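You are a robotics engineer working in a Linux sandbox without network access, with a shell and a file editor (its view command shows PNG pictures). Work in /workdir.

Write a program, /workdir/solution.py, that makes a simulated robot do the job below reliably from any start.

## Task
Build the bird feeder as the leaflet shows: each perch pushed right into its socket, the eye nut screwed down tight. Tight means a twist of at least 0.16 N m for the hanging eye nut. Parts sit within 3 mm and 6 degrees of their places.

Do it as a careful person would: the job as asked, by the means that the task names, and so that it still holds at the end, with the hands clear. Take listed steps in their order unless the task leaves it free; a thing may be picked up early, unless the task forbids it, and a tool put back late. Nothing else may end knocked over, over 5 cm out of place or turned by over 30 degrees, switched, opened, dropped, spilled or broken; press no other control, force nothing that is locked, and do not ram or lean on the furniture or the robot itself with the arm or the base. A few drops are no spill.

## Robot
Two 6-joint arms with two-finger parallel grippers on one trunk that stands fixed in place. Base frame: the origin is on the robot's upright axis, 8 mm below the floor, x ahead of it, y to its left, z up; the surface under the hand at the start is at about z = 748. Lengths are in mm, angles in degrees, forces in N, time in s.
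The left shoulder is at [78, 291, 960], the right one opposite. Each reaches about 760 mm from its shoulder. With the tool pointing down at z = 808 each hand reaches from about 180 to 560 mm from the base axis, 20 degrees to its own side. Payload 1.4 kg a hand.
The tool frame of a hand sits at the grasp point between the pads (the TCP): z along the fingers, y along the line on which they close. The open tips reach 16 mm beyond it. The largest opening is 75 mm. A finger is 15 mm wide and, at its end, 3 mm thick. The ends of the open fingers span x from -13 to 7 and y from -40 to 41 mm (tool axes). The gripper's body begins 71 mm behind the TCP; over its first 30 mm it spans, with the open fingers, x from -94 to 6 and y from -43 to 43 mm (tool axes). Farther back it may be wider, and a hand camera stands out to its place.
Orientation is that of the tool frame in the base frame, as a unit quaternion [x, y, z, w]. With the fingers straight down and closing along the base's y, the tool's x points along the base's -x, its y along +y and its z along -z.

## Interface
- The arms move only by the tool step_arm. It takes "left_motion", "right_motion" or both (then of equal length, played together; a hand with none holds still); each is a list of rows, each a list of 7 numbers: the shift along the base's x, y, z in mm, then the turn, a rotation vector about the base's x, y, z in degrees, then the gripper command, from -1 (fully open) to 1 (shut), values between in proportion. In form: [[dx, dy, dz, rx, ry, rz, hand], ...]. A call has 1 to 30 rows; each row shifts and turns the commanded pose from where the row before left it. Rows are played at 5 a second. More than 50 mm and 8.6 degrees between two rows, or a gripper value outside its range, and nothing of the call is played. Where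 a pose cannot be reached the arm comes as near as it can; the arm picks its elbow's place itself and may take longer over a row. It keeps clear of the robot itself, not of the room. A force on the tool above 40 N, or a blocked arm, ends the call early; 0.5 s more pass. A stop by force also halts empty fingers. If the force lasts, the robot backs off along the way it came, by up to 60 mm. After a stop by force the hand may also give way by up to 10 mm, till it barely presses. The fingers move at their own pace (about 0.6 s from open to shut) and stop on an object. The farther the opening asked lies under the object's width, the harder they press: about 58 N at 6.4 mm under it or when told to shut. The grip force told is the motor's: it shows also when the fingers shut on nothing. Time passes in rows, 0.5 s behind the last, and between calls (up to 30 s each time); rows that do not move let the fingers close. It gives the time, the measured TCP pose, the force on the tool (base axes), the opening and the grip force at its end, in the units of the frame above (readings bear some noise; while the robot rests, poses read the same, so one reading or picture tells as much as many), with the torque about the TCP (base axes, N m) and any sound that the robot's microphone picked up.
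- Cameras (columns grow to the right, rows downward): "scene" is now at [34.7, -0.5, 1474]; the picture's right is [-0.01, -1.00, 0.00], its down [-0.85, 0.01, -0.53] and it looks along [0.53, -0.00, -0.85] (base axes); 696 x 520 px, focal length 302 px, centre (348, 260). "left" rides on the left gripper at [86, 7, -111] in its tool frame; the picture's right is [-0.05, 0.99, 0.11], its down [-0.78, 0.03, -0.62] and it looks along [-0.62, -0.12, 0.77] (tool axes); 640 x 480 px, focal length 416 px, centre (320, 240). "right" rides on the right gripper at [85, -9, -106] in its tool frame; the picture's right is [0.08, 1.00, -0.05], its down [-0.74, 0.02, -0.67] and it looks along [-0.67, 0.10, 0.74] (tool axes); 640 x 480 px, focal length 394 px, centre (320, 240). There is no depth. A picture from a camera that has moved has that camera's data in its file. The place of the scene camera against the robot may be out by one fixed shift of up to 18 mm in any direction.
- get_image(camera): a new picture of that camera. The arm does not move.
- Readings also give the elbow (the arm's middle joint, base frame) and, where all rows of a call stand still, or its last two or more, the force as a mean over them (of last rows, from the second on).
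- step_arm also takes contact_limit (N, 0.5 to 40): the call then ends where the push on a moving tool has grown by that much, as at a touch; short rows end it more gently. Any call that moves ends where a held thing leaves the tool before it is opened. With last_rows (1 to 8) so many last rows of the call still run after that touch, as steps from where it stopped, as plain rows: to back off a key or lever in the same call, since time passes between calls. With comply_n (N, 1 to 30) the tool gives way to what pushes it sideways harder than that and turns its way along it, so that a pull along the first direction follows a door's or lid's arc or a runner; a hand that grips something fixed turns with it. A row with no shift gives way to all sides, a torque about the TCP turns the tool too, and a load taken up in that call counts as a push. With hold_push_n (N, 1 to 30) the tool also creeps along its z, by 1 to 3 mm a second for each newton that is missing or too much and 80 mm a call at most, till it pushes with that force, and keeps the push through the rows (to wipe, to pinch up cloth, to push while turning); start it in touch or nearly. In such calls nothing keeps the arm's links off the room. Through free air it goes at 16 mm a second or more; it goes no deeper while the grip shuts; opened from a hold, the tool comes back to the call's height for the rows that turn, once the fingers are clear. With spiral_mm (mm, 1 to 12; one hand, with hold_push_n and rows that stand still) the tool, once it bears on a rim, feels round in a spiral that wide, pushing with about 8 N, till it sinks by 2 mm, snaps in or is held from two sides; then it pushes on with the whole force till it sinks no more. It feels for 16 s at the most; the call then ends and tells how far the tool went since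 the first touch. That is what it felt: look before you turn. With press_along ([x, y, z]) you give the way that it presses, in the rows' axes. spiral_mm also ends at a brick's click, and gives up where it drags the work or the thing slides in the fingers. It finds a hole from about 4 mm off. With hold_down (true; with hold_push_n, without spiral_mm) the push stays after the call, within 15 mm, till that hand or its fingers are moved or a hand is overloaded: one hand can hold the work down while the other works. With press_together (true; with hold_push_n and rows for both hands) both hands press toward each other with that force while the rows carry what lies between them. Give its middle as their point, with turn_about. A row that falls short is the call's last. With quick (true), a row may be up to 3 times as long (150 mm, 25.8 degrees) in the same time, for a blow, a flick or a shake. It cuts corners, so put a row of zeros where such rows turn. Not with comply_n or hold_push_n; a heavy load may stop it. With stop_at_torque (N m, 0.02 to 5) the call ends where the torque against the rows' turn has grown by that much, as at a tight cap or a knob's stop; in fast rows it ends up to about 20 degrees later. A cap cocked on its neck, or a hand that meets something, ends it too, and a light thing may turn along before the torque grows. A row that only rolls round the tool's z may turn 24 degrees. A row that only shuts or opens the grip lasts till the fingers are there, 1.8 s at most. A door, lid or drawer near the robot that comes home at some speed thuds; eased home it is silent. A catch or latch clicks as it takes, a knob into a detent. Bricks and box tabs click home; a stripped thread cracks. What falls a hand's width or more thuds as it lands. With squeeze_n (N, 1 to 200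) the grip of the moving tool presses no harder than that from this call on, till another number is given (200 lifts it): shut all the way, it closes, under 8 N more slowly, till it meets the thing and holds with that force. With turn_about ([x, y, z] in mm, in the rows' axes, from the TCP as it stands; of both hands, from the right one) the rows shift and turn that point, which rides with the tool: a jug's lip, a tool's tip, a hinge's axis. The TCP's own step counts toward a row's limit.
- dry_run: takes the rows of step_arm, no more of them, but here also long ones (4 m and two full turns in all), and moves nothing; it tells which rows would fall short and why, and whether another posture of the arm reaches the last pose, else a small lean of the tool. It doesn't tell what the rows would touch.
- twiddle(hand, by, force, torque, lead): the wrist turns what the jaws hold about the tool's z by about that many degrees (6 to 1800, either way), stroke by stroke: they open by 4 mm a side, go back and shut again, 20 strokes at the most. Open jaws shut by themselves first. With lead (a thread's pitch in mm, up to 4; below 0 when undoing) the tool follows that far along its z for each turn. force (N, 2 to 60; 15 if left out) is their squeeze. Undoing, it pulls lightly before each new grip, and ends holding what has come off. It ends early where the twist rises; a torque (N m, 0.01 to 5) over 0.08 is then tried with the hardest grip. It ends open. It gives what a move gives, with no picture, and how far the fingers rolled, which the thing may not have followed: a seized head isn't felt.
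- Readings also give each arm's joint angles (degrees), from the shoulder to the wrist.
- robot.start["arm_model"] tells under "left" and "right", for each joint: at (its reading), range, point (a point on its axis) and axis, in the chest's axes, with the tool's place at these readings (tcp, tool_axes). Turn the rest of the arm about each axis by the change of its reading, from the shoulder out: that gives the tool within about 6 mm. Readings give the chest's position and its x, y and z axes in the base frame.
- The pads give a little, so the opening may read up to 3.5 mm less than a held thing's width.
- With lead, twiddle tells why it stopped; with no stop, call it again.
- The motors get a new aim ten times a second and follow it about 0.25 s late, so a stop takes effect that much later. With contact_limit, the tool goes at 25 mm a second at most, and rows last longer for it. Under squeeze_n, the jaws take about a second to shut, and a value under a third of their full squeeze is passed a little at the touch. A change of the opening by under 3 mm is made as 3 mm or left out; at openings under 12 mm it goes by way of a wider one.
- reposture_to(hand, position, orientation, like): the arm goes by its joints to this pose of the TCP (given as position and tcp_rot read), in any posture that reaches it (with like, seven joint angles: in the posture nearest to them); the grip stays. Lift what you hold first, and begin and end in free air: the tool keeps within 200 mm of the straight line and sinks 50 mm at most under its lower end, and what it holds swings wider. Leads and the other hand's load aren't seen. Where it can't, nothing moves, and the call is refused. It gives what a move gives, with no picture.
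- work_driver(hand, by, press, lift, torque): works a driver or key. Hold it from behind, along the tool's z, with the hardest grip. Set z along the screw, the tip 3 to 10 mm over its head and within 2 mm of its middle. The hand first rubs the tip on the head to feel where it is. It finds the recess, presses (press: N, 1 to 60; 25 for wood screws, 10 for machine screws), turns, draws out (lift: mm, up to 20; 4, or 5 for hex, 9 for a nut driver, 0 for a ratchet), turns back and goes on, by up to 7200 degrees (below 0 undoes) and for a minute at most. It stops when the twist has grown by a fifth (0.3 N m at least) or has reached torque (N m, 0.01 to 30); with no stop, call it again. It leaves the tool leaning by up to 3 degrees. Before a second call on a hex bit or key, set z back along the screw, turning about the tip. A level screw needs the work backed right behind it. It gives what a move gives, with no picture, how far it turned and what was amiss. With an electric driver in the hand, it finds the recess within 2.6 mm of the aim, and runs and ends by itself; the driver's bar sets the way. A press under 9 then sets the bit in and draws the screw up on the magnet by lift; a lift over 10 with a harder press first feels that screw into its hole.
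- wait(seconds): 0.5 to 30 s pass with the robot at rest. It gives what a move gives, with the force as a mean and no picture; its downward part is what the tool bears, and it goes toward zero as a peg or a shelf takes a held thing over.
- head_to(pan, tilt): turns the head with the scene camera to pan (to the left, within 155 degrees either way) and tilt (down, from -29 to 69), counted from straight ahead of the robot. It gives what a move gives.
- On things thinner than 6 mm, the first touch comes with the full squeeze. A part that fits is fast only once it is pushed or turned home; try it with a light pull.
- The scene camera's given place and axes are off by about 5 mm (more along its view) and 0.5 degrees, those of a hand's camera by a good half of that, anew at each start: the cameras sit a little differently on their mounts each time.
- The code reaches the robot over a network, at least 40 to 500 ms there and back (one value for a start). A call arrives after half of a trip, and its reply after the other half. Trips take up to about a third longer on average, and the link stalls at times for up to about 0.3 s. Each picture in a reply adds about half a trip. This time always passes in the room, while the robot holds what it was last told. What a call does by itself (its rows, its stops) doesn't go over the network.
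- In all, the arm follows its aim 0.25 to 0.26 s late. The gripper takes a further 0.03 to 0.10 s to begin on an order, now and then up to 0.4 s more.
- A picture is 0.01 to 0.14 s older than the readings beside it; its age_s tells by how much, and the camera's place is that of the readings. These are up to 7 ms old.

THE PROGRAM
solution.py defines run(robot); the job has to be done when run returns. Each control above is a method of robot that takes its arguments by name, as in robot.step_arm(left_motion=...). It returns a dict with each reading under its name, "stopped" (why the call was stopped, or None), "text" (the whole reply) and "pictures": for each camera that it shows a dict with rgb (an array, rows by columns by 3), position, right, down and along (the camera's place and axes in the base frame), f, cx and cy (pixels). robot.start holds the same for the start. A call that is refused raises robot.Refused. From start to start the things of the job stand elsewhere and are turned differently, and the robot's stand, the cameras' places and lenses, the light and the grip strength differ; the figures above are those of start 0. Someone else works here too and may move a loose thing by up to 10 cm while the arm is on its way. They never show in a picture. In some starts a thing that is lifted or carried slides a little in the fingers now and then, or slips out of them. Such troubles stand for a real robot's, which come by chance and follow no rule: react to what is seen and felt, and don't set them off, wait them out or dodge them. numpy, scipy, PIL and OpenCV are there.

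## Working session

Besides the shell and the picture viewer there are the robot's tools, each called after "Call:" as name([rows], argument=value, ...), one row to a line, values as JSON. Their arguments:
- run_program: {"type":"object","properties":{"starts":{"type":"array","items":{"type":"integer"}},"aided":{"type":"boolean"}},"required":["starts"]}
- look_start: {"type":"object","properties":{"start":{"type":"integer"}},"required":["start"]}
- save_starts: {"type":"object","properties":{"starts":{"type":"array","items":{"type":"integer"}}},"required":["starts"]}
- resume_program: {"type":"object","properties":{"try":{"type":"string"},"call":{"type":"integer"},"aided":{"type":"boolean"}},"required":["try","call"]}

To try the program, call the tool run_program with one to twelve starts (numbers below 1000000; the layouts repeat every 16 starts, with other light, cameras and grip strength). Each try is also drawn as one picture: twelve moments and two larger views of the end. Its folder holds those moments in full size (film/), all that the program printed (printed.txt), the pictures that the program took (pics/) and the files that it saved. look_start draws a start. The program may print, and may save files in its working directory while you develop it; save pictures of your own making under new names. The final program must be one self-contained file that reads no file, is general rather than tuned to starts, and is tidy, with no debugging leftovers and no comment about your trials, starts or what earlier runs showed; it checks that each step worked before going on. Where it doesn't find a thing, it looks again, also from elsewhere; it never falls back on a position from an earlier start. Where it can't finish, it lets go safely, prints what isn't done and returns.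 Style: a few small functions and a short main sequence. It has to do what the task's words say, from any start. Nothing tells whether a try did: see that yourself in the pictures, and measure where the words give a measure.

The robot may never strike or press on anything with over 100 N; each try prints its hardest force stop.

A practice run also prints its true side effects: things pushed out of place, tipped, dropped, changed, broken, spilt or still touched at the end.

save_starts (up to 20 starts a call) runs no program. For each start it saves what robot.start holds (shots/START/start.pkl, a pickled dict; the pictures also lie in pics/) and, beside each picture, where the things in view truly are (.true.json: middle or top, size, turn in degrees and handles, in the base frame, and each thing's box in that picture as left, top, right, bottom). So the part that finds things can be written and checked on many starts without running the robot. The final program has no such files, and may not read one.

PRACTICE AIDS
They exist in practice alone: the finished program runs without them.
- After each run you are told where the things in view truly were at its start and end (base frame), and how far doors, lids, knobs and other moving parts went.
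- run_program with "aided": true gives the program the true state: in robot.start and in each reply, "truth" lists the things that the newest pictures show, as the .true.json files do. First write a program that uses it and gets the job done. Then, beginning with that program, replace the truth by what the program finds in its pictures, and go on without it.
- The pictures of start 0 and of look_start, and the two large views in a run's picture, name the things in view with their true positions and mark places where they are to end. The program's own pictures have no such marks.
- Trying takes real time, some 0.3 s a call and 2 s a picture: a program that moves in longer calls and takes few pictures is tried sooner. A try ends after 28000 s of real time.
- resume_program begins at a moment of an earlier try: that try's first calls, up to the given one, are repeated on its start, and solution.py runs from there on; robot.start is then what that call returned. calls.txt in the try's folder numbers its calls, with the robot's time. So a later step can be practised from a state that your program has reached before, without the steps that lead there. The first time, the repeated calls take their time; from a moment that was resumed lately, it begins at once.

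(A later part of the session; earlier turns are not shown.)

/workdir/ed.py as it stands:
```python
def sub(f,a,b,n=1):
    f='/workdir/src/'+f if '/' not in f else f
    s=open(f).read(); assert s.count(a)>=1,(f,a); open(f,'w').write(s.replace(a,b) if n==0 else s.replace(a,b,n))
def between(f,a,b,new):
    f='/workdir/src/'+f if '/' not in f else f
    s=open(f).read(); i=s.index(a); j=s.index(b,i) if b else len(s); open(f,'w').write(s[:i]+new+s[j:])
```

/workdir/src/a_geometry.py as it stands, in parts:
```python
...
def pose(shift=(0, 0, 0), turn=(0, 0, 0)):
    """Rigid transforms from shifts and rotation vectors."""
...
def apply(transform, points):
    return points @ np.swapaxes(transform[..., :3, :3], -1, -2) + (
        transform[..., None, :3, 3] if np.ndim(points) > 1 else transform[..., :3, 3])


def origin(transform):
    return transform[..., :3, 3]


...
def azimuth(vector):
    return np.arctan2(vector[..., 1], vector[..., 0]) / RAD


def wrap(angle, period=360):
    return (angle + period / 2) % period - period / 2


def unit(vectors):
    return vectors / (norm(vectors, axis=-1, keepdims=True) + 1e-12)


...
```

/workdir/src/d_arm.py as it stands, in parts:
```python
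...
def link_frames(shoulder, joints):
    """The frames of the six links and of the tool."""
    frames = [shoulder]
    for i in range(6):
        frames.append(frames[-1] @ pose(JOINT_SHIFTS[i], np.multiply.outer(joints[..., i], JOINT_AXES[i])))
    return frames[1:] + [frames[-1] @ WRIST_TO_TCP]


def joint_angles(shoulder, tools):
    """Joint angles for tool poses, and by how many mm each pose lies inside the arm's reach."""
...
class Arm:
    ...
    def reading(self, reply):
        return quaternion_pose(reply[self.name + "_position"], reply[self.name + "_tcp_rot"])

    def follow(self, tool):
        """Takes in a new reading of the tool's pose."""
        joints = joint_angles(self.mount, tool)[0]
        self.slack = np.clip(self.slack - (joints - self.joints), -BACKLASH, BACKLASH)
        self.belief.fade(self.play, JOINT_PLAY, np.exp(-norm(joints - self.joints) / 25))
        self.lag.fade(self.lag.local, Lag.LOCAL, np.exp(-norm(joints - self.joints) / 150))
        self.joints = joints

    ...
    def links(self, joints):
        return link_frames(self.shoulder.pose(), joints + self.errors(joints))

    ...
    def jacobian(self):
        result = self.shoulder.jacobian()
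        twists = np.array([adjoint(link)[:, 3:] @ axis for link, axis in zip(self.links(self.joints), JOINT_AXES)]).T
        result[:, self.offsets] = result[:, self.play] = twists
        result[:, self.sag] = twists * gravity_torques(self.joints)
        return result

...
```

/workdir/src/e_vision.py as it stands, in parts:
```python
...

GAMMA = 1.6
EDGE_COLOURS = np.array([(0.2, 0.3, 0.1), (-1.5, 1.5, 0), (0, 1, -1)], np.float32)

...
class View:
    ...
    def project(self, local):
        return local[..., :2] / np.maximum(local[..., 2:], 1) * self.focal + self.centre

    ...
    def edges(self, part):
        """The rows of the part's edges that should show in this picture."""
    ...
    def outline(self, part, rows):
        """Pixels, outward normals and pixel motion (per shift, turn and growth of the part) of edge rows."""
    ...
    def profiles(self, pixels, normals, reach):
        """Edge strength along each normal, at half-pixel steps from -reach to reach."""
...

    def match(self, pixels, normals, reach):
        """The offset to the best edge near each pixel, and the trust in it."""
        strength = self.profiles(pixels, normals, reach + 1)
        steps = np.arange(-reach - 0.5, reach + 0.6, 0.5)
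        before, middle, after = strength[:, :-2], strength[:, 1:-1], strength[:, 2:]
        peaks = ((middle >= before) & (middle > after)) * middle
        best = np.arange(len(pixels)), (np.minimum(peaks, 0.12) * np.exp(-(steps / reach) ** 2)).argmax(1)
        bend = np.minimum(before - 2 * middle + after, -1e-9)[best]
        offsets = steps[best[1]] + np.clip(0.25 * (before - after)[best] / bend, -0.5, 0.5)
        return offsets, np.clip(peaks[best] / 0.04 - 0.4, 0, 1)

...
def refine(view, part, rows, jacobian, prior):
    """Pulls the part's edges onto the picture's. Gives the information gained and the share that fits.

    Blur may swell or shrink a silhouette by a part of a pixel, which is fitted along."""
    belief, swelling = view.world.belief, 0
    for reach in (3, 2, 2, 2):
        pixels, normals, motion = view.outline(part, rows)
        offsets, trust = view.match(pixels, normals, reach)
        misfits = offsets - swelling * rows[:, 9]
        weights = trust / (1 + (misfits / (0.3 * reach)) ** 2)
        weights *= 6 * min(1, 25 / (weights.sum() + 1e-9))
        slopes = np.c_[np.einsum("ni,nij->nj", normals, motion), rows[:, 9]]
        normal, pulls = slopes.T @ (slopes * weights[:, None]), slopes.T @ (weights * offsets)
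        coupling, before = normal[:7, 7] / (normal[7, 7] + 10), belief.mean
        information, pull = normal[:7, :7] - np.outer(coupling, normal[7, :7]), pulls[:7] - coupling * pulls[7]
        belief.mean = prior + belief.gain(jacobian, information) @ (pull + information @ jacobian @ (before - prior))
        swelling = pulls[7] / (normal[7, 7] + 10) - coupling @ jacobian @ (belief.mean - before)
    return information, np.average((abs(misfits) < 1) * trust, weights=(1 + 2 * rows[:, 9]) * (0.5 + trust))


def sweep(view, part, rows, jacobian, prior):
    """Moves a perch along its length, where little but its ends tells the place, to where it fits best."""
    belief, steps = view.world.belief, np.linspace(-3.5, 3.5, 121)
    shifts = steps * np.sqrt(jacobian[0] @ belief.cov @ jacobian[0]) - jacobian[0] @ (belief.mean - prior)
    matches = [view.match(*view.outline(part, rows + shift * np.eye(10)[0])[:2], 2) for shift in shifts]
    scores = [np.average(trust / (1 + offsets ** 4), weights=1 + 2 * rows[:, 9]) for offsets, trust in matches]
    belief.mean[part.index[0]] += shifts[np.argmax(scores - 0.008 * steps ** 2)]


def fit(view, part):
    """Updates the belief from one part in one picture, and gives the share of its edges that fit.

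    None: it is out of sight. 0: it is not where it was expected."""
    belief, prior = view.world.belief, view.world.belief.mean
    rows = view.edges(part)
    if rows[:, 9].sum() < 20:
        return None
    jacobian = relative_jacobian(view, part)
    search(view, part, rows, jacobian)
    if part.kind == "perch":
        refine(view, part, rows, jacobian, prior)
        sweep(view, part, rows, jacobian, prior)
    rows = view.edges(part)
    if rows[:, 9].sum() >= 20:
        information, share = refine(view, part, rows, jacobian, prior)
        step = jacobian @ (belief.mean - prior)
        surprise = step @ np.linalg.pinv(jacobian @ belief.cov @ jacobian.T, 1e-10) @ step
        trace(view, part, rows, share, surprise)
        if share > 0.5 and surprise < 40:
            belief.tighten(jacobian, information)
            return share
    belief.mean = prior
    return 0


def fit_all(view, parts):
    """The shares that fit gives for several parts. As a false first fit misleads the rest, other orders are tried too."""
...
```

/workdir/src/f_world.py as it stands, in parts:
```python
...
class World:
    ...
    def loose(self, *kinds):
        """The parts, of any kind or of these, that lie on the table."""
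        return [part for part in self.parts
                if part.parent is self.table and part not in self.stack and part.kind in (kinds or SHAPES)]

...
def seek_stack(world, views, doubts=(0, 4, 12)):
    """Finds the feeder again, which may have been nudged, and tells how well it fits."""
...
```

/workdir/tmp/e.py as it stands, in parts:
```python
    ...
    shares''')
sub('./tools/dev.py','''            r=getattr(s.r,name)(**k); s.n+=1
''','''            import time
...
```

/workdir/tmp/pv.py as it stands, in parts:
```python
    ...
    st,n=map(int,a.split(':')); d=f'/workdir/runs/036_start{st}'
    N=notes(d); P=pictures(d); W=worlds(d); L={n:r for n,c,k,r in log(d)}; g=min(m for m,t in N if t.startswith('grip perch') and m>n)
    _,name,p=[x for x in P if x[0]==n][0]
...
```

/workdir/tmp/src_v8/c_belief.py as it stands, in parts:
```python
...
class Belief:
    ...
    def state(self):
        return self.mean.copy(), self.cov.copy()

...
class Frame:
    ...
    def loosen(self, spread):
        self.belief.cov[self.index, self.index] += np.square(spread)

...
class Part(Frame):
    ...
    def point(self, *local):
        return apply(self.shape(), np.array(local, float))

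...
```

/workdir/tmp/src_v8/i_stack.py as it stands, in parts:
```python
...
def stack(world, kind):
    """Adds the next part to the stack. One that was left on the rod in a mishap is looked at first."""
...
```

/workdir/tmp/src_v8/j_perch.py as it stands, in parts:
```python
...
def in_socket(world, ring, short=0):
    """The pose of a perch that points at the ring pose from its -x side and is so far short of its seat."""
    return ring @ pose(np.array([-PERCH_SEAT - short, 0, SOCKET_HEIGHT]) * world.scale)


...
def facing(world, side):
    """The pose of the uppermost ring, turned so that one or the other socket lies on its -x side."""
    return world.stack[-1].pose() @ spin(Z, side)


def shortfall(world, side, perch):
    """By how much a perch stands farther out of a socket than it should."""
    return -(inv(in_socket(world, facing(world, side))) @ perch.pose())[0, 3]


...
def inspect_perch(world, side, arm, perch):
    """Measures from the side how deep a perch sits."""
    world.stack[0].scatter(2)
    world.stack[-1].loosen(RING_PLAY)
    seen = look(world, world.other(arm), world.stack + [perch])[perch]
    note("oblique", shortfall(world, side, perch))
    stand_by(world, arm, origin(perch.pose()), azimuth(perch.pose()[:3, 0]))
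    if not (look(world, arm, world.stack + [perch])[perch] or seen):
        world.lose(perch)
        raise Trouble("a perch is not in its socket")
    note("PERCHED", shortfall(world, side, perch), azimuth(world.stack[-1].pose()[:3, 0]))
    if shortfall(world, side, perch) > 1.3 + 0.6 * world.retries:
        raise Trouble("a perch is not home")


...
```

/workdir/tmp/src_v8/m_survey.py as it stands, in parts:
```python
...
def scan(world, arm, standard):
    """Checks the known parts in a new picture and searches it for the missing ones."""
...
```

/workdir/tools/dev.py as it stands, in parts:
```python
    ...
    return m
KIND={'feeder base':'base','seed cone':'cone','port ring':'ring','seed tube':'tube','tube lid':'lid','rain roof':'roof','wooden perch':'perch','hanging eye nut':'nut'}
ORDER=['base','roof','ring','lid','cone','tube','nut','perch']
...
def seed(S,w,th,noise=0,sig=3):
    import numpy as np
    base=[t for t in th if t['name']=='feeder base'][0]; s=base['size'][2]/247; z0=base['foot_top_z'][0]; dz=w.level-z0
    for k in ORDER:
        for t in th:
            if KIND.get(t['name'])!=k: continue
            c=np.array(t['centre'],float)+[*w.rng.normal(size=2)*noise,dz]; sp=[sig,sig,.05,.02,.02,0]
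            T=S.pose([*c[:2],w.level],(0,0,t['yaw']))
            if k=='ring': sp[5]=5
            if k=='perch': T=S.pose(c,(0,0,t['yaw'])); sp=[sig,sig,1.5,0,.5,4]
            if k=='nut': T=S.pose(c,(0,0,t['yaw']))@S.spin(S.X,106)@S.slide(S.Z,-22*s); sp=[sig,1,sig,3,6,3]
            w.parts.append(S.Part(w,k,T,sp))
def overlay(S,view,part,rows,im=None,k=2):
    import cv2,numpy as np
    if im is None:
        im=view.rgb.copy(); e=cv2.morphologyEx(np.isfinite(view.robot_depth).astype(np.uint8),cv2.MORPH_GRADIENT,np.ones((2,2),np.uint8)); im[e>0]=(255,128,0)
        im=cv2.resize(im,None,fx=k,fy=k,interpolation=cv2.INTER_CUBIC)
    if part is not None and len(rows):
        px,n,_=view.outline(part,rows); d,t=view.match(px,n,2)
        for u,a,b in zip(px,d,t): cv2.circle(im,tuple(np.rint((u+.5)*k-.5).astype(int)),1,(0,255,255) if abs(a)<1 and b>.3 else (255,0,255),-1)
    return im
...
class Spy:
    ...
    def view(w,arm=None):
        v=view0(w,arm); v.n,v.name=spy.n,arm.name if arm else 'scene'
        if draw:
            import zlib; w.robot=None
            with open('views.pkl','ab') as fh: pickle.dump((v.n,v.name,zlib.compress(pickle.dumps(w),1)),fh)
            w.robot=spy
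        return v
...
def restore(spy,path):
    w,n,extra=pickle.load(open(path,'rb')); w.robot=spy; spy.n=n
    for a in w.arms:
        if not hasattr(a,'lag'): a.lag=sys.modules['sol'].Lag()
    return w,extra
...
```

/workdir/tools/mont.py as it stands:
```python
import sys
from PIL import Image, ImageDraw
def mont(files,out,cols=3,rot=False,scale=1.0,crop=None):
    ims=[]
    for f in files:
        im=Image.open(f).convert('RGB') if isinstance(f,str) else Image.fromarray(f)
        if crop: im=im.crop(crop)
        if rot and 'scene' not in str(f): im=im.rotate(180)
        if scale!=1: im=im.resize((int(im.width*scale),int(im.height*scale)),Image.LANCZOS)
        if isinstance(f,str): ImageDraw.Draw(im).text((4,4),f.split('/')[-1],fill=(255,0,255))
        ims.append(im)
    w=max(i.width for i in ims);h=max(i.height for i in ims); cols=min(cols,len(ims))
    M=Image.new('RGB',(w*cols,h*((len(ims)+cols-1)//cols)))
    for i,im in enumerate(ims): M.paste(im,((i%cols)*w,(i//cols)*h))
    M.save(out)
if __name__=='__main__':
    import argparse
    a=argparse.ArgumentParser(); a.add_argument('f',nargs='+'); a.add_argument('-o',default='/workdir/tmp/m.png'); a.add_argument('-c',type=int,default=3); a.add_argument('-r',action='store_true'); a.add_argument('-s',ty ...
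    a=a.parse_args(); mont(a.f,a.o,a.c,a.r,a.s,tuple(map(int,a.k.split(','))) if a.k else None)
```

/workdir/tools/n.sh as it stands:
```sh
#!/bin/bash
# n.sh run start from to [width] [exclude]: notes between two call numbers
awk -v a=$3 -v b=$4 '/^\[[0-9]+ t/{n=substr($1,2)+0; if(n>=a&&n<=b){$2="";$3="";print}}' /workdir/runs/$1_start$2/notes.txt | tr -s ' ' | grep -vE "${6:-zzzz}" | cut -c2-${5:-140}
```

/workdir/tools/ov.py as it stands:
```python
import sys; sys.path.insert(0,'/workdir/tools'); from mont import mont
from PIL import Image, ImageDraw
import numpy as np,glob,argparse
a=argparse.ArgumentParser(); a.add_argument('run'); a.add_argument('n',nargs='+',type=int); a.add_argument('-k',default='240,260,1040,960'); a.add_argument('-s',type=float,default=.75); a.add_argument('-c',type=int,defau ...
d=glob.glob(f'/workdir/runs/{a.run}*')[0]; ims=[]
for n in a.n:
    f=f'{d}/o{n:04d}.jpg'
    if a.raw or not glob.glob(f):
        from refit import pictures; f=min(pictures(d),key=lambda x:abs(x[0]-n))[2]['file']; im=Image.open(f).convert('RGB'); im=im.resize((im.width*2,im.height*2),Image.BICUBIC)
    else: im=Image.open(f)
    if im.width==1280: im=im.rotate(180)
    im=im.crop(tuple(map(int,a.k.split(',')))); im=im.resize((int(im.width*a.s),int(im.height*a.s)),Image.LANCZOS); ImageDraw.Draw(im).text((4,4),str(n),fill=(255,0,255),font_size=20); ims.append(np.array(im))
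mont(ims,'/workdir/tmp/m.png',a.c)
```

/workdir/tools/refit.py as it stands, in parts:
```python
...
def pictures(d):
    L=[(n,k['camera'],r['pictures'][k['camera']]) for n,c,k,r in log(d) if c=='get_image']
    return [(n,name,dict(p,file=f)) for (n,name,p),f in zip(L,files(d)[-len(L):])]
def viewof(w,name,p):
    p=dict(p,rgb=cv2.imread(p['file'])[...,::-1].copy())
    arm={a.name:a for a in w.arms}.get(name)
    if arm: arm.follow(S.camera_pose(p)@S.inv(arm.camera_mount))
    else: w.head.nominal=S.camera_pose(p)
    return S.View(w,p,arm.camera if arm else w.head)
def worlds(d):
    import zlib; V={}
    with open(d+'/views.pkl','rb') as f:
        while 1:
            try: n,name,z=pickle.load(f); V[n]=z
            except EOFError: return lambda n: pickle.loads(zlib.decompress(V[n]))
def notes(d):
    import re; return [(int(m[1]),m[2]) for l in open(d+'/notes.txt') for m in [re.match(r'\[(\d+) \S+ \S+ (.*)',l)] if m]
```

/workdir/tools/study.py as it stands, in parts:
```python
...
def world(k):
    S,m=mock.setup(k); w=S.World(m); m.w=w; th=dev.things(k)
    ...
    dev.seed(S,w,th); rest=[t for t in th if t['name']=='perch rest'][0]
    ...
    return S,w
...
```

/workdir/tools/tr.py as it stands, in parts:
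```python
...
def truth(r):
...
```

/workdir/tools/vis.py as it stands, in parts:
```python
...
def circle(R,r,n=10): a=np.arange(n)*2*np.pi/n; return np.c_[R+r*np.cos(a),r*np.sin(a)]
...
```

```bash
cd /workdir && cat > tmp/e3.py <<'EOF'
"""replay of the first survey of runs 034/036"""
import os; os.environ['OMP_NUM_THREADS']=os.environ['OPENBLAS_NUM_THREADS']='1'
import sys,time; sys.path.insert(0,'/workdir/tools'); from refit import *; from tr import truth
cv2.setNumThreads(1)
D=sorted(glob.glob('/workdir/runs/036_*'))+sorted(glob.glob('/workdir/runs/034_*'))
for d in D[int(sys.argv[1])::2] if len(sys.argv[1])==1 else ['/workdir/runs/'+a for a in sys.argv[1:]]:
    W=worlds(d); end=[n for n,t in notes(d) if t.startswith('ROOM')][0]; P=[p for p in pictures(d) if p[0]<=end]; w=W(P[0][0]); t0=time.time()
    th={}
    for n,c,k,r in log(d):
        if n<=P[-1][0]:
            for t in truth(r): th[t['name'],tuple(t['centre'])]=t
    ev=[]; S.note=lambda *a:ev.append(f'{i}:{a[0][0]}{a[1][:2]}{a[2]:.2f}'+(f'/{a[3]:.2f}' if a[0]=='LOST' else ''))
    for i,(n,name,p) in enumerate(P):
        old=W(n)
        for a,b in zip(w.arms,old.arms): a.follow(S.link_frames(b.mount,b.joints)[-1])
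        v=viewof(w,name,p); w.view=lambda arm:v; S.scan(w,None,(1.85,1.65,1.45)[min(i//13,2)])
    E=[]
    for q in w.parts:
        c=q.point(0,0,22 if q.kind=='nut' else 0)[:2]; t=min((t for t in th.values() if dev.KIND.get(t['name'])==q.kind),key=lambda t:S.norm(c-t['centre'][:2]))
        E.append((q,c-t['centre'][:2],S.wrap(S.azimuth(q.pose()[:3,0])-t['yaw'],360 if q.kind=='nut' else 180)*(q.kind in('nut','ring','perch'))))
    C=np.array([S.origin(q.pose())[:2] for q in w.parts]); ee=np.array([e[1] for e in E])
    res=min(((lambda r:r-np.median(r,0))(ee-a*C[:,::-1]*(-1,1)) for a in np.arange(-.05,.05,.001)),key=lambda r:S.norm(r,axis=1).sum()); E=[(k,r,y) for (k,_,y),r in zip(E,res)]
    print(d[-2:],f'{time.time()-t0:.0f}s','MISSING' if w.missing else '',*[q.kind for q in w.missing],*[f'({e@q.pose()[:2,0]:.0f} h{q.pose()[2,3]-w.level:.0f} t{q.pose()[2,0]*57:.0f})' for q,e,y in E if q.kind=='perch'],*[f'BAD {q.kind} {S.norm(e):.0f} {y:.0f};' for q,e,y in E if S.norm(e)>7 or abs(y)>7],'|',*[e for e in ev if ':L' in e],flush=True)
EOF
python tmp/e3.py 0 > tmp/o0.txt & python tmp/e3.py 1 > tmp/o1.txt; wait; cat tmp/o0.txt tmp/o1.txt
```

```text
20 22s  (-0 h17 t1) (-2 h18 t4) (0 h19 t3) (3 h16 t0) | 9:Lnu0.76/0.54 15:Lpe0.55/0.56
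22 16s  (-3 h17 t-1) (-2 h16 t6) (-1 h19 t5) (-2 h16 t-0) BAD nut 5 146; |
24 12s  (-3 h14 t2) (-1 h16 t2) (0 h17 t2) (-1 h16 t1) | 3:Ltu0.82/0.60 5:Ltu-0.13/0.00 6:Lri0.54/0.00 6:Ltu0.59/0.00
27 24s  (0 h18 t4) (-0 h16 t1) (0 h18 t4) (-0 h16 t2) | 4:Lpe0.71/0.59 8:Ltu0.52/0.57
29 15s  (-0 h17 t4) (2 h19 t6) (-8 h11 t-4) (1 h15 t1) BAD perch 8 -1; | 4:Lpe0.87/0.59
34 172s  (-0 h18 t5) (0 h15 t1) (-1 h16 t0) (0 h15 t0) | 4:Lpe0.65/0.56 8:Lpe0.64/0.59 11:Lpe0.15/0.74 29:Ltu0.66/0.00 37:Lpe0.15/0.56 39:Lpe0.09/0.70 42:Ltu0.66/0.00 44:Ltu0.36/0.00 55:Lpe0.60/0.59 55:Ltu0.65/0.51 63:Lpe0.20/0.60 63:Lpe0.56/0.56 65:Lpe0.04/0.75 68:Ltu0.66/0.51 78:Ltu0.66/0.51 84:Lpe0.52/0.60 91:Ltu0.66/0.51 104:Ltu0.65/0.00
16 11s  (-3 h15 t1) (-0 h17 t-0) (-2 h18 t-5) (1 h16 t-2) BAD perch 38 5; BAD perch 37 -3; BAD perch 38 -6; |
18 23s  (1 h15 t5) (-0 h15 t-0) (1 h16 t2) (3 h11 t3) | 3:Lpe0.68/0.50 4:Ltu0.68/0.00
25 15s  (-1 h16 t3) (2 h15 t8) (3 h17 t1) (2 h16 t-1) BAD perch 37 4; BAD perch 37 0; BAD perch 38 -4; | 4:Lco0.76/0.52 4:Lpe0.53/0.00
21 23s  (0 h15 t2) (1 h17 t1) (2 h14 t5) (1 h17 t2) |
23 26s  (3 h13 t-13) (0 h16 t-0) (1 h15 t-0) (1 h15 t-1) | 3:Ltu0.65/0.50 3:Lnu0.64/0.58 4:Lpe0.78/0.56 4:Lpe0.21/0.00
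26 20s  (1 h14 t1) (1 h14 t0) (1 h15 t2) (-1 h16 t-4) | 11:Lpe0.44/0.60
28 27s  (0 h14 t1) (23 h13 t-5) (1 h15 t-0) (0 h15 t-0) BAD perch 23 -1; BAD nut 1 7; | 9:Lpe0.60/0.56
30 18s MISSING perch (0 h17 t1) (3 h17 t9) (-0 h15 t-1) | 9:Lpe0.66/0.55 9:Lpe0.57/0.53
41 13s  (1 h15 t1) (-0 h15 t1) (0 h13 t4) (-0 h16 t0) |
17 15s  (1 h19 t-9) (0 h17 t-8) (1 h15 t-4) (1 h15 t-4) |
19 15s  (-2 h15 t2) (-1 h13 t4) (-1 h15 t2) (-2 h15 t2) | 9:Lnu0.65/0.00
31 21s  (3 h18 t0) (3 h17 t1) (2 h17 t-1) (3 h15 t-3) | 6:Lri0.80/0.00 6:Lpe0.77/0.00 8:Lpe0.74/0.54
```

```bash
cd /workdir && cat > tmp/t.py <<'EOF'
import sys,re; sys.path.insert(0,'/workdir/tools'); from refit import *; from tr import truth
K={}
for d in sorted(glob.glob('/workdir/runs/036_*'))+sorted(glob.glob('/workdir/runs/034_*')):
    for n,t in notes(d):
        if t.strip().startswith('look') and n<330:
            for k,s in re.findall(r'(\w+):([\d.]+)/',t): K.setdefault((k,'scene' in t),[]).append(float(s))
for k,v in sorted(K.items()): print(k,len(v),np.percentile(v,[2,5,10,25,50,75]))
for d in ('034_start16','034_start25'):
    print({(*t['centre'],) for n,c,k,r in log('/workdir/runs/'+d) if n<45 for t in truth(r) if 'wooden' in t['name']})
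EOF
python tmp/t.py; tools/n.sh 036 34 0 60 150 'settle' | head -40; python tools/ov.py 036_start34 4 -k 200,150,1200,800 -s 1 -c 1
```

```text
('base', False) 1740 [0.19 0.36 0.6  0.75 0.82 0.88]
('base', True) 313 [0.33 0.39 0.45 0.66 0.73 0.76]
('cone', False) 500 [0.18 0.45 0.5  0.82 0.92 0.95]
('cone', True) 183 [0.73 0.77 0.79 0.84 0.89 0.93]
('lid', False) 185 [0.73 0.76 0.77 0.82 0.88 0.91]
('lid', True) 174 [0.78 0.8  0.82 0.86 0.91 0.95]
('nut', False) 219 [0.59 0.64 0.68 0.76 0.83 0.88]
('nut', True) 165 [0.65 0.67 0.72 0.77 0.82 0.87]
('perch', False) 1336 [0.44 0.56 0.67 0.78 0.86 0.94]
('perch', True) 682 [0.6  0.78 0.82 0.87 0.92 0.97]
('ring', False) 1879 [0.3  0.39 0.52 0.75 0.84 0.88]
('ring', True) 413 [0.38 0.45 0.55 0.67 0.81 0.85]
('roof', False) 331 [0.79 0.83 0.87 0.92 0.95 0.97]
('roof', True) 175 [0.87 0.89 0.89 0.91 0.93 0.95]
('tube', False) 853 [0.5  0.54 0.61 0.71 0.79 0.85]
('tube', True) 269 [0.64 0.68 0.71 0.74 0.83 0.87]
{(341.0, -120.0, 765.0), (252.0, -49.0, 765.0), (282.0, -73.0, 765.0), (311.0, -97.0, 765.0)}
{(431.0, -235.0, 762.0), (469.0, -237.0, 762.0), (394.0, -232.0, 762.0), (357.0, -230.0, 762.0)}
0 STEP finding the parts
4 look4 scene
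4 found base 2.13 [495.07 120.38 747.13]
4 found roof 2.19 [645.43 -20.44 747.06]
4 found ring 2.05 [556.77 518.9 747.14]
4 found ring 2.06 [588.38 382.11 747.17]
4 found lid 2.16 [481.23 280.92 747.13]
4 found cone 2.05 [440.71 420.52 747.08]
4 found perch 1.9 [436.11 -33.33 763.32]
4 found perch 1.86 [505.31 -10.36 763.29]
4 found perch 1.85 [544.82 -13.22 763.77]
4 found nut 1.86 [ 587.56 -131.47 762.4 ]
6 look6 scene base:.80/1 roof:.94/1 ring:.83/1 ring:.87/0 lid:.95/0 cone:.81/0 perch:.81/1 perch:.91/0 perch:.94/0 nut:.81/0
6 found perch 2.02 [468.33 -22.75 764.26]
10 look8 scene base:.79/0 roof:.94/1 ring:.85/7 ring:.80/1 lid:.96/0 cone:.94/1 perch:.87/5 perch:.92/2 perch:.84/1 nut:.87/2 perch:.88/0
10 look10 left base:.78/5 roof:.96/23 perch:.76/15 perch:.96/12 perch:.77/1 nut:.55/3 perch:.85/3
10 LOST nut 0.75 0.55 [ 582.01 -133.96 754.78]
10 found nut 1.89 [ 580.97 -135.5 754.18]
36 look12 left base:.68/5 roof:.94/4 ring:.88/11 lid:.88/1 perch:.75/11 perch:.85/12 perch:.87/4 perch:.82/2 nut:.63/1
36 look14 left base:.77/5 roof:.93/8 ring:.84/5 ring:.77/5 perch:.99/8
36 look16 left base:.73/2 roof:.94/1 ring:.83/1 ring:.73/1 lid:.90/1 cone:.92/4 perch:.86/4 perch:.82/5 perch:.87/5
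36 look18 left base:.81/2 ring:.80/0 ring:.76/1 lid:.86/10 cone:.89/3
36 look21 right base:.73/5 roof:.96/7 ring:.84/1 ring:.80/1 lid:.85/3 cone:.92/1 perch:.83/5 perch:.74/12 perch:.98/10 perch:.93/31 nut:.68/3
36 look23 right base:.78/1 roof:.97/4 ring:.76/2 lid:.78/0 perch:.61/20 perch:.76/11 perch:.78/1 perch:.88/6 nut:.86/3
36 look25 right roof:.96/3 perch:.95/16 nut:.79/4
36 look27 right roof:.96/3 perch:.87/9 perch:.70/11 perch:.86/0 perch:.76/8 nut:.89/2
36 look29 right
36 look34 scene base:.76/0 roof:.94/0 ring:.86/1 ring:.90/0 lid:.88/0 cone:.91/0 perch:.89/1 perch:.92/0 perch:.88/0 perch:.84/0 nut:.85/0
36 look36 scene base:.75/0 roof:.95/0 ring:.84/0 ring:.91/0 lid:.90/0 cone:.84/0 perch:.83/1 perch:.88/0 perch:.95/0 perch:.87/0 nut:.92/0
36 found tube 1.66 [ 561.47 -240.13 742.21]
40 look38 scene base:.76/0 roof:.93/0 ring:.79/2 ring:.89/0 lid:.94/0 cone:.92/0 perch:.89/0 perch:.92/0 perch:.88/0 perch:.87/0 nut:.78/0 tube:.68/0
40 look40 left base:.81/2 roof:.95/3 perch:.65/10 perch:.90/3 perch:.83/3 perch:.77/0 nut:.76/2 tube:.52/3
40 LOST tube 0.65 0.52 [ 561.61 -241.3 741.66]
53 look42 left base:.70/1 roof:.96/0 ring:.83/0 lid:.90/1 perch:.77/4 perch:.87/3 perch:.87/1 perch:.83/0 nut:.68/0
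53 look44 left base:.80/1 roof:.93/0 ring:.85/2 ring:.76/1 perch:.99/7
53 look46 left base:.69/0 roof:.96/0 ring:.80/2 ring:.78/0 lid:.87/0 cone:.90/1 perch:.86/2 perch:.80/1 perch:.76/1
53 look48 left base:.82/1 ring:.81/0 ring:.78/0 lid:.85/4 cone:.94/1
53 look51 right base:.78/1 roof:.95/1 ring:.82/4 ring:.82/0 lid:.83/0 cone:.88/0 perch:.82/6 perch:.81/2 perch:.94/1 perch:.94/2 nut:.74/1
53 look53 right base:.77/1 roof:.93/1 ring:.72/1 perch:.77/3 perch:.81/4 perch:.79/2 perch:.89/2 nut:.78/3
53 found tube 1.75 [ 559.44 -243.22 741.45]
```

View /workdir/tmp/m.png

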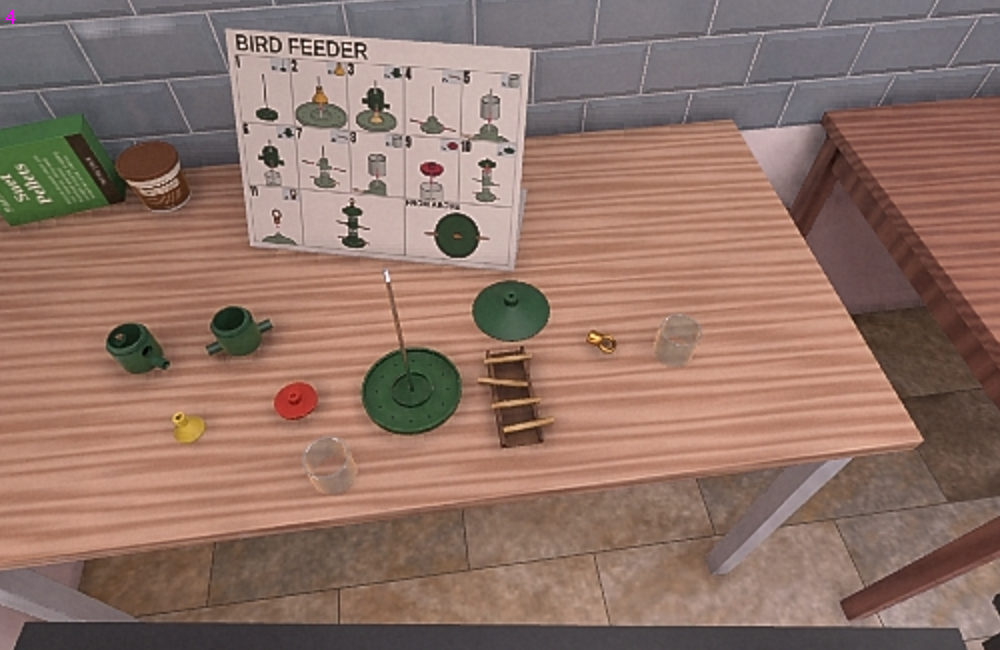

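```bash
cd /workdir && cat > tmp/pb.py <<'EOF'
"""perch-on-rest benchmark"""
import sys,types; sys.path.insert(0,'/workdir/tools'); from refit import *; from tr import truth
for d in sorted(glob.glob('/workdir/runs/03[46]_start*'))[int(sys.argv[1])::2]:
    N=notes(d); P=pictures(d); W=worlds(d); L={n:r for n,c,k,r in log(d)}; print(d[-2:],end=' ')
    for g in [n for n,t in N if t.startswith('grip perch')][:4]:
        n,name,p=[x for x in P if x[0]<g][-2]
        w=W(n); arm=[a for a in w.arms if a.name==name][0]; v=viewof(w,name,p)
        tool=arm.links(S.joint_angles(arm.mount,arm.reading(L[g]))[0])[-1]
        if not w.loose('perch'): continue
        pe=min(w.loose('perch'),key=lambda q:S.norm(S.origin(q.pose())-S.origin(tool))); p0=pe.pose()
        if S.norm(S.origin(p0)-S.origin(tool))>50: continue
        S.fit_all(v,[q for q in w.parts if q.kind!='perch'])
        T=[t for t in truth(L[n]) if 'wooden' in t['name']]; B=[t for t in truth(L[4]) if 'base' in t['name']][0]; off=S.origin(W([x for x in P if x[0]>36][0][0]).parts[0].pose())[:2]-B['centre'][:2]
        t=min(T,key=lambda t:S.norm(t['centre'][:2]+off-S.origin(p0)[:2])); h=t['centre'][2]-B['foot_top_z'][0]
        st=w.belief.state(); out=[]
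        flat=S.pose(np.r_[S.origin(p0)[:2],w.level+w.scale*(15.7 if p0[2,3]>w.level+8 else 4)],S.azimuth(p0[:3,0])*S.Z)
        for k in (1,6):
            w.belief.restore(st); pe.put(w.table,flat,(12,2,.6*k,0,k,4)); s=S.fit(v,pe) or 0; q=pe.pose()
            out.append(f'{s:.2f} {(q[:2,3]-off-t["centre"][:2])@q[:2,0]:.0f}'[1:]+(f' h{q[2,3]-w.level:.0f} t{q[2,0]*57:.0f}'*(k>1)))
        print(f'[{n}'+(f' H{h:.0f} dz{np.ptp(t["foot_top_z"]):.0f}' if abs(h-15.7)>1.5 else '')+']','|'.join(out),end=' ')
    print()
EOF
export OMP_NUM_THREADS=1; python tmp/pb.py 0 > tmp/o0.txt & python tmp/pb.py 1 > tmp/o1.txt; wait; cat tmp/o0.txt tmp/o1.txt
```

```text
16 [97] .98 0|.98 -0 h16 t0 [143] .93 -2|.93 -1 h17 t-0 [267] .93 -1|.93 -1 h16 t0 [316] .93 -4|.93 -3 h16 t-0 
18 
25 [126] .97 3|.97 5 h14 t0 [177] .89 6|.89 3 h11 t4 [331] .90 5|.90 5 h15 t-0 [378] .96 4|.96 5 h15 t0 
20 [110] .92 -2|.92 -1 h16 t0 [155] .92 9|.95 5 h11 t2 
22 [105] .93 6|.93 5 h15 t-0 [154] .97 0|.97 0 h15 t-0 [279] .98 3|.98 3 h16 t0 [325] .94 0|.94 0 h15 t-0 
24 [197] .94 -0|.95 -2 h18 t-0 
27 [106] .87 6|.90 7 h12 t-5 [161] .89 2|.91 3 h16 t-0 [443] .91 14|.90 14 h16 t-0 [501] .91 12|.91 13 h17 t0 
29 [115] .98 -0|.91 -1 h20 t4 [189] .97 -1|.96 1 h18 t1 [300] .98 -1|.98 -2 h17 t-1 [348] .96 3|.96 5 h17 t1 
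34 [331] .92 3|.94 -1 h17 t1 [382 H14 dz20] .85 4|.85 4 h16 t0 [494 H14 dz20] .94 7|.95 5 h16 t3 [575 H14 dz20] .80 5|.00 -4 h16 t0 
17 [246] .96 1|.98 2 h14 t0 [299] .97 2|.97 2 h15 t0 [435] .98 3|.98 2 h16 t0 [489] .87 4|.83 6 h18 t-4 
19 [95] .93 2|.93 1 h16 t0 [147] .98 -2|.98 -2 h17 t-0 [266] .98 -0|.84 -2 h15 t4 [316] .98 4|.84 10 h17 t-6 
31 [137] .91 37|.90 36 h17 t-1 [186 H21 dz14] .90 57|.90 60 h18 t0 [302] .89 35|.89 36 h17 t-0 [348 H21 dz15] .95 56|.95 56 h17 t0 
21 [110] .99 -2|.99 -2 h16 t-0 [161] .95 -1|.95 -1 h16 t-1 [299] .97 -1|.94 -1 h16 t-1 [349] .96 -1|.96 -3 h14 t-0 
23 
26 [162] .94 1|.95 -0 h14 t-0 
28 [112] .84 3|.88 0 h14 t1 [164] .98 2|.00 22 h17 t0 [289] .94 2|.88 13 h13 t-4 
30 [93] .92 -3|.92 -4 h15 t-1 [107 H4 dz11] .83 2|.84 5 h6 t0 [164] .87 3|.87 5 h18 t0 [290] .95 5|.95 4 h17 t0 
41 [146] .94 -0|.97 1 h15 t0 [199] .96 0|.96 -1 h15 t0 [407] .89 -2|.89 -4 h15 t-0 [502] .95 -3|.95 -2 h15 t-0 
```

```bash
cd /workdir && cat > tmp/pi.py <<'EOF'
"""perch-in-socket benchmark: share and shortfall of the side view; and with the start pose 8 mm off"""
import sys,types; sys.path.insert(0,'/workdir/tools'); from refit import *; from tr import truth
for d in sorted(glob.glob('/workdir/runs/03[46]_start*'))[int(sys.argv[1])::2]:
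    N=notes(d); P=pictures(d); W=worlds(d); L={n:r for n,c,k,r in log(d)}; print(d[-2:],end=' ')
    for g in [n for n,t in N if t.startswith('PERCHED') or 'not in its socket' in t][:5]:
        n,name,p=[x for x in P if x[0]<=g][-1]; side=int([t for m,t in N if m<g and t.startswith('PERCH ')][-1].split()[1])
        w=W(n); v=viewof(w,name,p); ring=w.stack[-1]
        pe=[q for q in w.parts if q.parent is ring and S.shortfall(w,side,q)>-60][0]
        ring.loosen(S.RING_PLAY); s0=S.seek_stack(w,[v]); st=w.belief.state(); out=[]
        for off in (0,8):
            w.belief.restore(st); pe.put(ring,S.in_socket(w,S.facing(w,side),off),(6,.6,.6,0,1.5,1.5)); s=S.fit(v,pe); out.append((s or 0,S.shortfall(w,side,pe)))
        th=truth(L[n]); near=lambda name,p:min([np.array(x['centre']) for x in th if x['name']==name] or [p+999],key=lambda c:S.norm(c-p))
        G=near('port ring',ring.point(0,0,29)); Q=near('wooden perch',S.origin(pe.pose())+G-ring.point(0,0,29))
        print(f'[{n}] {out[0][0]:.2f} {out[0][1]:.1f}'+(f' ({out[1][0]:.2f} {out[1][1]:.1f})' if abs(out[0][1]-out[1][1])>.7 else '')+f'/{S.norm((Q-G)[:2])-63.7*w.scale:.1f}',end=' ')
    print()
EOF
export OMP_NUM_THREADS=1; python tmp/pi.py 0 > tmp/o0.txt & python tmp/pi.py 1 > tmp/o1.txt; wait; cat tmp/o0.txt tmp/o1.txt
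```

```text
16 [139] 0.85 0.1/-1.2 [196] 0.93 0.8/-0.1 [313] 0.96 0.2/-1.1 [358] 0.92 0.2/-0.0 
18 
25 [174] 0.80 -0.4/-0.4 [231] 0.58 -0.4/-0.2 [376] 0.91 -0.0/-0.2 [423] 0.92 0.3/-1.2 
20 [153] 0.95 -0.2/-1.5 [200] 0.57 -6.9 (0.00 7.8)/-5.5 
22 [150] 0.94 0.1/-0.2 [198] 0.94 1.0/-1.0 [322] 0.99 0.1/0.1 [373] 0.97 -0.2/-0.8 
24 
27 [158] 0.00 -0.0 (0.00 8.0)/-0.4 [219] 0.83 -0.8/0.6 [497] 0.93 -0.4 (0.82 11.7)/-0.8 [548] 0.93 0.0/-0.8 
29 [164] 0.98 1.3/-0.7 [233] 0.98 1.4/-0.1 [345] 0.98 -0.2/-0.2 [399] 0.97 -0.3/-0.2 
34 
17 [296] 0.89 1.2/-0.7 [347] 0.89 1.1/-0.6 [486] 0.93 -0.3/0.6 [533] 0.90 -1.7 (0.92 -0.2)/-0.5 
19 [145] 0.81 -0.3/-0.7 [193] 0.89 -0.8/-0.7 [313] 0.97 -0.4/0.3 [362] 0.95 -0.2/-0.7 
31 [182] 0.86 0.3 (0.55 18.2)/-0.1 [229] 0.61 -3.3/-0.1 [346] 0.84 0.0/-0.1 [398] 0.94 0.1/-0.1 
21 [159] 0.98 0.1/-0.2 [214] 0.90 -0.7/-0.2 [345] 1.00 -0.7/-0.2 [395] 0.95 0.4/1.1 [438] 0.91 1.3/0.6 
23 
26 [212] 0.73 2.2 (0.98 3.5)/3.2 [257] 0.97 3.5/4.0 [308] 0.93 3.8/3.7 [357] 0.94 3.8/3.6 [407] 0.97 4.0/4.5 
28 [162] 0.92 -0.2/-0.6 [210] 0.87 -5.4 (0.92 16.6)/14.6 [342] 0.98 -0.4/0.2 [382] 0.97 -0.1/0.1 [449] 0.94 -0.2/-0.8 
30 [160] 0.88 0.1/-1.0 [208] 0.83 -1.6/0.1 [490] 0.59 8.5/-0.7 [560] 0.91 0.1/0.3 
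41 [196] 0.73 -0.8/-0.4 [254] 0.79 0.4/-0.4 [500] 0.97 -0.4/-0.5 [555] 0.98 0.2/-0.3 
```

```bash
cd /workdir && cat > tmp/pv.py <<'EOF'
import sys; sys.path.insert(0,'/workdir/tools'); from refit import *
from mont import mont
ims=[]
for a in sys.argv[1:]:
    st,n=map(int,a.split(':')); d=sorted(glob.glob(f'/workdir/runs/03[46]_start{st}'))[0]
    N=notes(d); P=pictures(d); W=worlds(d); side=int([t for m,t in N if m<n and t.startswith('PERCH ')][-1].split()[1])
    _,name,p=[x for x in P if x[0]==n][0]
    w=W(n); v=viewof(w,name,p); ring=w.stack[-1]
    pe=[q for q in w.parts if q.parent is ring and S.shortfall(w,side,q)>-60][0]
    ring.loosen(S.RING_PLAY); s0=S.seek_stack(w,[v]); pe.put(ring,S.in_socket(w,S.facing(w,side)),(6,.6,.6,0,1.5,1.5)); s=S.fit(v,pe)
    px=np.vstack([v.outline(q,v.edges(q))[0] for q in (pe,ring)])
    c=v.project(S.apply(S.inv(v.camera.pose()),pe.point(15,0,0))); k=1.6
    im=cv2.warpAffine(v.rgb,np.array([[-k,0,200+k*c[0]],[0,-k,150+k*c[1]]]),(400,280),flags=cv2.INTER_CUBIC)
    for q in px: cv2.circle(im,tuple(np.rint((200,150)-k*(q-c)).astype(int)),0,(0,255,255),-1)
    cv2.putText(im,a+f' {s0:.2f} {s:.2f}',(5,20),0,.6,(255,0,255),2); ims.append(im)
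mont(ims,'tmp/m.png',4)
EOF
python tmp/pv.py 25:231 27:158 31:229 28:210 30:490 41:196 29:164 20:200
```

```text
(no output)
```

View /workdir/tmp/m.png

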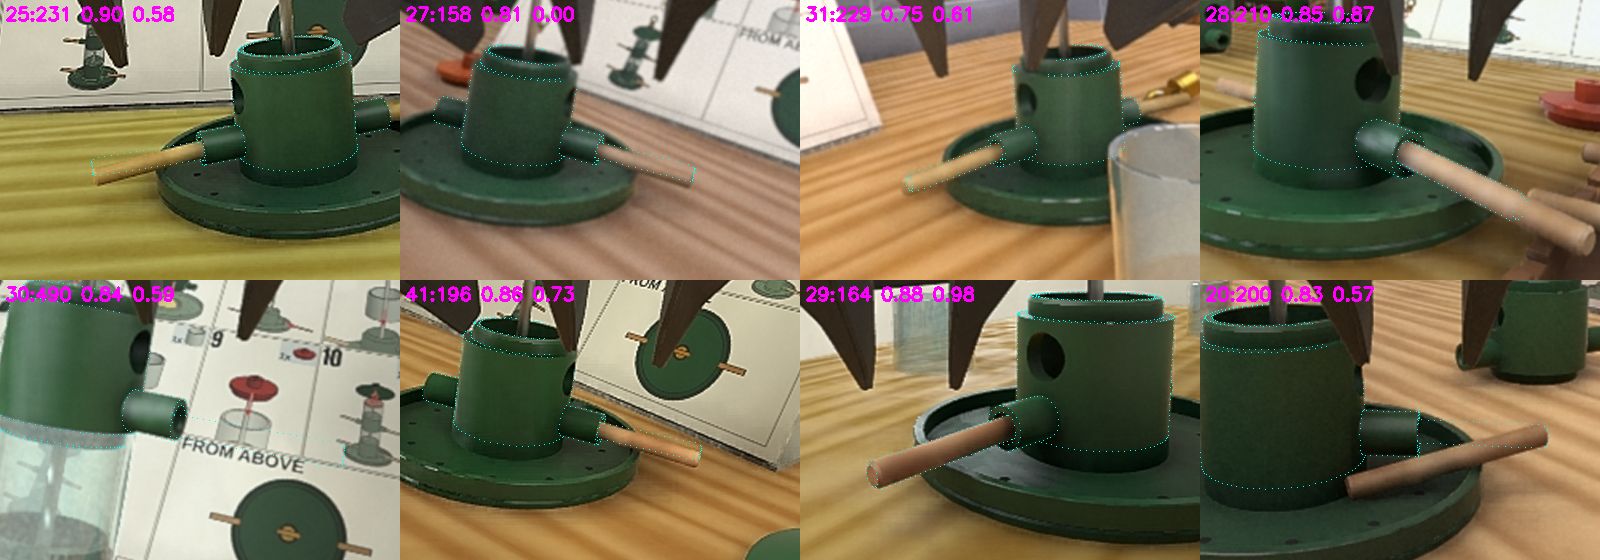

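```bash
cd /workdir && cat > tmp/e1.py <<'EOF'
from ed import *
sub('e_vision.py','''    def match(self, pixels, normals, reach):
        """The offset to the best edge near each pixel, and the trust in it."""
        strength = self.profiles(pixels, normals, reach + 1)
''','''    def match(self, part, rows, reach):
        """The offset to the best edge near each edge row, and the trust in it."""
        pixels, normals, _ = self.outline(part, rows)
        strength = self.profiles(pixels, normals, reach + 1) * FAINTNESS.get(part.kind, 1)
''')
sub('e_vision.py','GAMMA = 1.6\n','GAMMA, FAINTNESS = 1.6, {"tube": 1.6, "perch": 1.5}\n')
sub('e_vision.py','''        pixels, normals, motion = view.outline(part, rows)
        offsets, trust = view.match(pixels, normals, reach)
''','''        _, normals, motion = view.outline(part, rows)
        offsets, trust = view.match(part, rows, reach)
''')
between('e_vision.py','def sweep(','def fit(','''def agreement(view, part, rows):
    """How well the picture bears out the silhouette among these edge rows."""
    offsets, trust = view.match(part, rows, 3)
    return rows[:, 9] @ (trust / (1 + (offsets / 1.5) ** 4)) / (rows[:, 9].sum() + 1)


def sweep(view, part, rows, jacobian, prior):
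    """Moves a perch along its length, where little but its ends tells the place, to where it fits best."""
    belief, steps = view.world.belief, np.linspace(-3.5, 3.5, 81)
    shifts = steps * np.sqrt(jacobian[0] @ belief.cov @ jacobian[0]) - jacobian[0] @ (belief.mean - prior)
    scores = [agreement(view, part, rows + shift * np.eye(10)[0]) for shift in shifts]
    belief.mean[part.index[0]] += shifts[np.argmax(scores - 0.008 * steps ** 2)]


''')
sub('./tools/dev.py','view.match(px,n,2)','view.match(part,rows,2)',0)
sub('./tmp/pi.py','(6,.6,.6,0,1.5,1.5)); s=S.fit(v,pe); out.append((s or 0,S.shortfall(w,side,pe)))','(8,.6,.6,0,2.5,2.5)); s=S.fit(v,pe); r=v.edges(pe); r[:,9]*=abs(r[:,0])>33; out.append((s or 0,S.shortfall(w,side,pe),S.agreement(v,pe,r)))')
sub('./tmp/pi.py',"{out[0][0]:.2f} {out[0][1]:.1f}","{out[0][0]*100:.0f},{out[0][2]*100:.0f} {out[0][1]:.1f}")
sub('./tmp/pi.py',"{out[1][0]:.2f} {out[1][1]:.1f}","{out[1][0]*100:.0f},{out[1][2]*100:.0f} {out[1][1]:.1f}")
EOF
PYTHONPATH=$PYTHONPATH:/workdir python tmp/e1.py; export OMP_NUM_THREADS=1; python tmp/pi.py 0 > tmp/o0.txt & python tmp/pi.py 1 > tmp/o1.txt; wait; cat tmp/o0.txt tmp/o1.txt
```

```text
16 [139] 92,92 -2.6 (88,72 0.2)/-1.2 [196] 98,93 0.7/-0.1 [313] 100,92 0.0/-1.1 [358] 96,93 0.1/-0.0 
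18 
25 [174] 89,95 -0.4/-0.4 [231] 84,95 -0.4/-0.2 [376] 96,86 -0.3/-0.2 [423] 97,94 0.1/-1.2 
20 [153] 94,96 -0.3/-1.5 [200] 71,88 -6.7/-5.5 
22 [150] 62,64 -3.8 (95,92 0.2)/-0.2 [198] 94,90 1.0/-1.0 [322] 97,94 0.1/0.1 [373] 97,96 -0.2/-0.8 
24 
27 [158] 63,38 0.5/-0.4 [219] 63,57 -1.1/0.6 [497] 95,80 -0.7 (88,73 11.5)/-0.8 [548] 97,93 -0.1/-0.8 
29 [164] 99,96 1.1/-0.7 [233] 99,96 1.3/-0.1 [345] 98,96 -0.2/-0.2 [399] 97,96 -0.5/-0.2 
34 
17 [296] 98,91 1.1/-0.7 [347] 92,93 0.8/-0.6 [486] 89,96 -0.3/0.6 [533] 95,92 -0.2/-0.5 
19 [145] 88,89 -0.3/-0.7 [193] 84,86 -0.7/-0.7 [313] 99,95 -0.6/0.3 [362] 98,93 -0.4/-0.7 
31 [182] 87,95 0.2 (63,74 17.9)/-0.1 [229] 61,59 -3.0 (83,78 1.3)/-0.1 [346] 87,95 -0.1/-0.1 [398] 93,96 -0.0/-0.1 
21 [159] 98,96 0.1/-0.2 [214] 94,95 -0.7/-0.2 [345] 100,96 -0.7/-0.2 [395] 95,95 0.4 (89,83 2.4)/1.1 [438] 92,94 1.2/0.6 
23 
26 [212] 99,96 3.5/3.2 [257] 99,96 3.5/4.0 [308] 94,96 3.8/3.7 [357] 96,90 3.9/3.6 [407] 100,95 4.0/4.5 
28 [162] 90,88 -0.4/-0.6 [210] 84,51 -6.4 (94,84 16.2)/14.6 [342] 99,96 -0.4/0.2 [382] 99,94 -0.3/0.1 [449] 95,96 -0.2/-0.8 
30 [160] 81,86 -4.6/-1.0 [208] 69,62 -3.6 (86,68 -1.8)/0.1 [490] 75,78 -6.0/-0.7 [560] 90,92 -0.1/0.3 
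41 [196] 68,66 -1.0/-0.4 [254] 83,88 0.4/-0.4 [500] 98,95 -0.5/-0.5 [555] 97,93 -0.1/-0.3 
```

```bash
cd /workdir && cat > tmp/e1.py <<'EOF'
from ed import *
between('e_vision.py','def agreement(','def fit(','''def agreement(view, perch, rows):
    """How well the picture bears out a perch's edges; those across it count as much as all the others."""
    _, normals, motion = view.outline(perch, rows)
    offsets, trust = view.match(perch, rows, 2)
    across = (normals * unit(motion[..., 0])).sum(1) ** 4 * (1 + rows[:, 9])
    return np.average(trust / (1 + offsets ** 4), weights=across + across.mean())


def sweep(view, part, rows, jacobian, prior):
    """Moves a perch along its length, where little but its ends tells the place, to where it fits best."""
    belief, steps = view.world.belief, np.linspace(-3.5, 3.5, 101)
    shifts = steps * np.sqrt(jacobian[0] @ belief.cov @ jacobian[0]) - jacobian[0] @ (belief.mean - prior)
    scores = [agreement(view, part, rows + shift * np.eye(10)[0]) for shift in shifts]
    belief.mean[part.index[0]] += shifts[np.argmax(scores - 0.008 * steps ** 2)]


''')
sub('./tmp/pi.py',' r[:,9]*=abs(r[:,0])>33;','')
sub('./tmp/pi.py',"for d in sorted","S.FAINTNESS['perch']=float(sys.argv[2])\nfor d in sorted")
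sub('./tmp/pi.py',"        print(f'[{n}]","        if min(o[2] for o in out)<.75 or abs(out[0][1]-out[1][1])>.7 or out[0][1]<-1.5: print(f'[{n}]")
sub('./tmp/pi.py',"    print()","")
EOF
PYTHONPATH=$PYTHONPATH:/workdir python tmp/e1.py; export OMP_NUM_THREADS=1; for f in 1 1.5; do python tmp/pi.py 0 $f > tmp/o0.txt & python tmp/pi.py 1 $f > tmp/o1.txt; wait; cat tmp/o0.txt tmp/o1.txt; echo; done
```

```text
16 [139] 89,66 0.2/-1.2 18 25 20 [200] 64,65 -6.7/-5.5 22 24 27 [158] 0,26 -0.0 (0,7 8.0)/-0.4 [219] 60,46 -1.1/0.6 [497] 86,73 -0.5 (90,79 11.5)/-0.8 29 34 17 [296] 89,68 1.4/-0.7 [533] 92,91 -0.2 (95,98 -1.8)/-0.5 19 [145] 84,75 -0.3/-0.7 31 [182] 83,74 0.2 (55,54 25.3)/-0.1 [229] 62,39 -3.6 (72,52 1.3)/-0.1 21 [395] 95,98 0.4 (90,95 2.4)/1.1 [438] 92,96 1.2 (84,94 5.0)/0.6 23 26 [212] 83,43 1.4 (99,98 3.5)/3.2 28 [162] 93,70 -0.3/-0.6 [210] 58,53 16.3/14.6 30 [160] 88,66 0.2/-1.0 [208] 82,69 -2.0/0.1 [490] 61,53 -5.9 (59,56 -4.6)/-0.7 [560] 94,73 -0.1/0.3 41 [196] 67,55 -1.1/-0.4 
16 [139] 92,76 0.1/-1.2 18 25 20 [200] 66,71 -6.7/-5.5 22 [150] 64,67 -0.5 (95,91 0.2)/-0.2 24 27 [158] 65,39 0.5/-0.4 [219] 66,53 -1.2/0.6 [497] 95,75 -0.7 (90,80 11.5)/-0.8 29 34 17 [533] 95,98 -1.8/-0.5 19 31 [182] 87,84 0.2 (58,60 25.5)/-0.1 [229] 66,56 -2.9 (83,69 1.3)/-0.1 21 [395] 95,98 0.4 (89,95 2.4)/1.1 23 26 [212] 75,49 0.3 (99,99 3.5)/3.2 28 [162] 90,73 -0.3/-0.6 [210] 57,47 16.1/14.6 30 [208] 79,77 -1.8/0.1 [490] 75,71 -6.0 (68,70 -4.6)/-0.7 41 [196] 68,67 -0.9/-0.4 [555] 98,91 -0.1 (90,84 6.8)/-0.3 
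```

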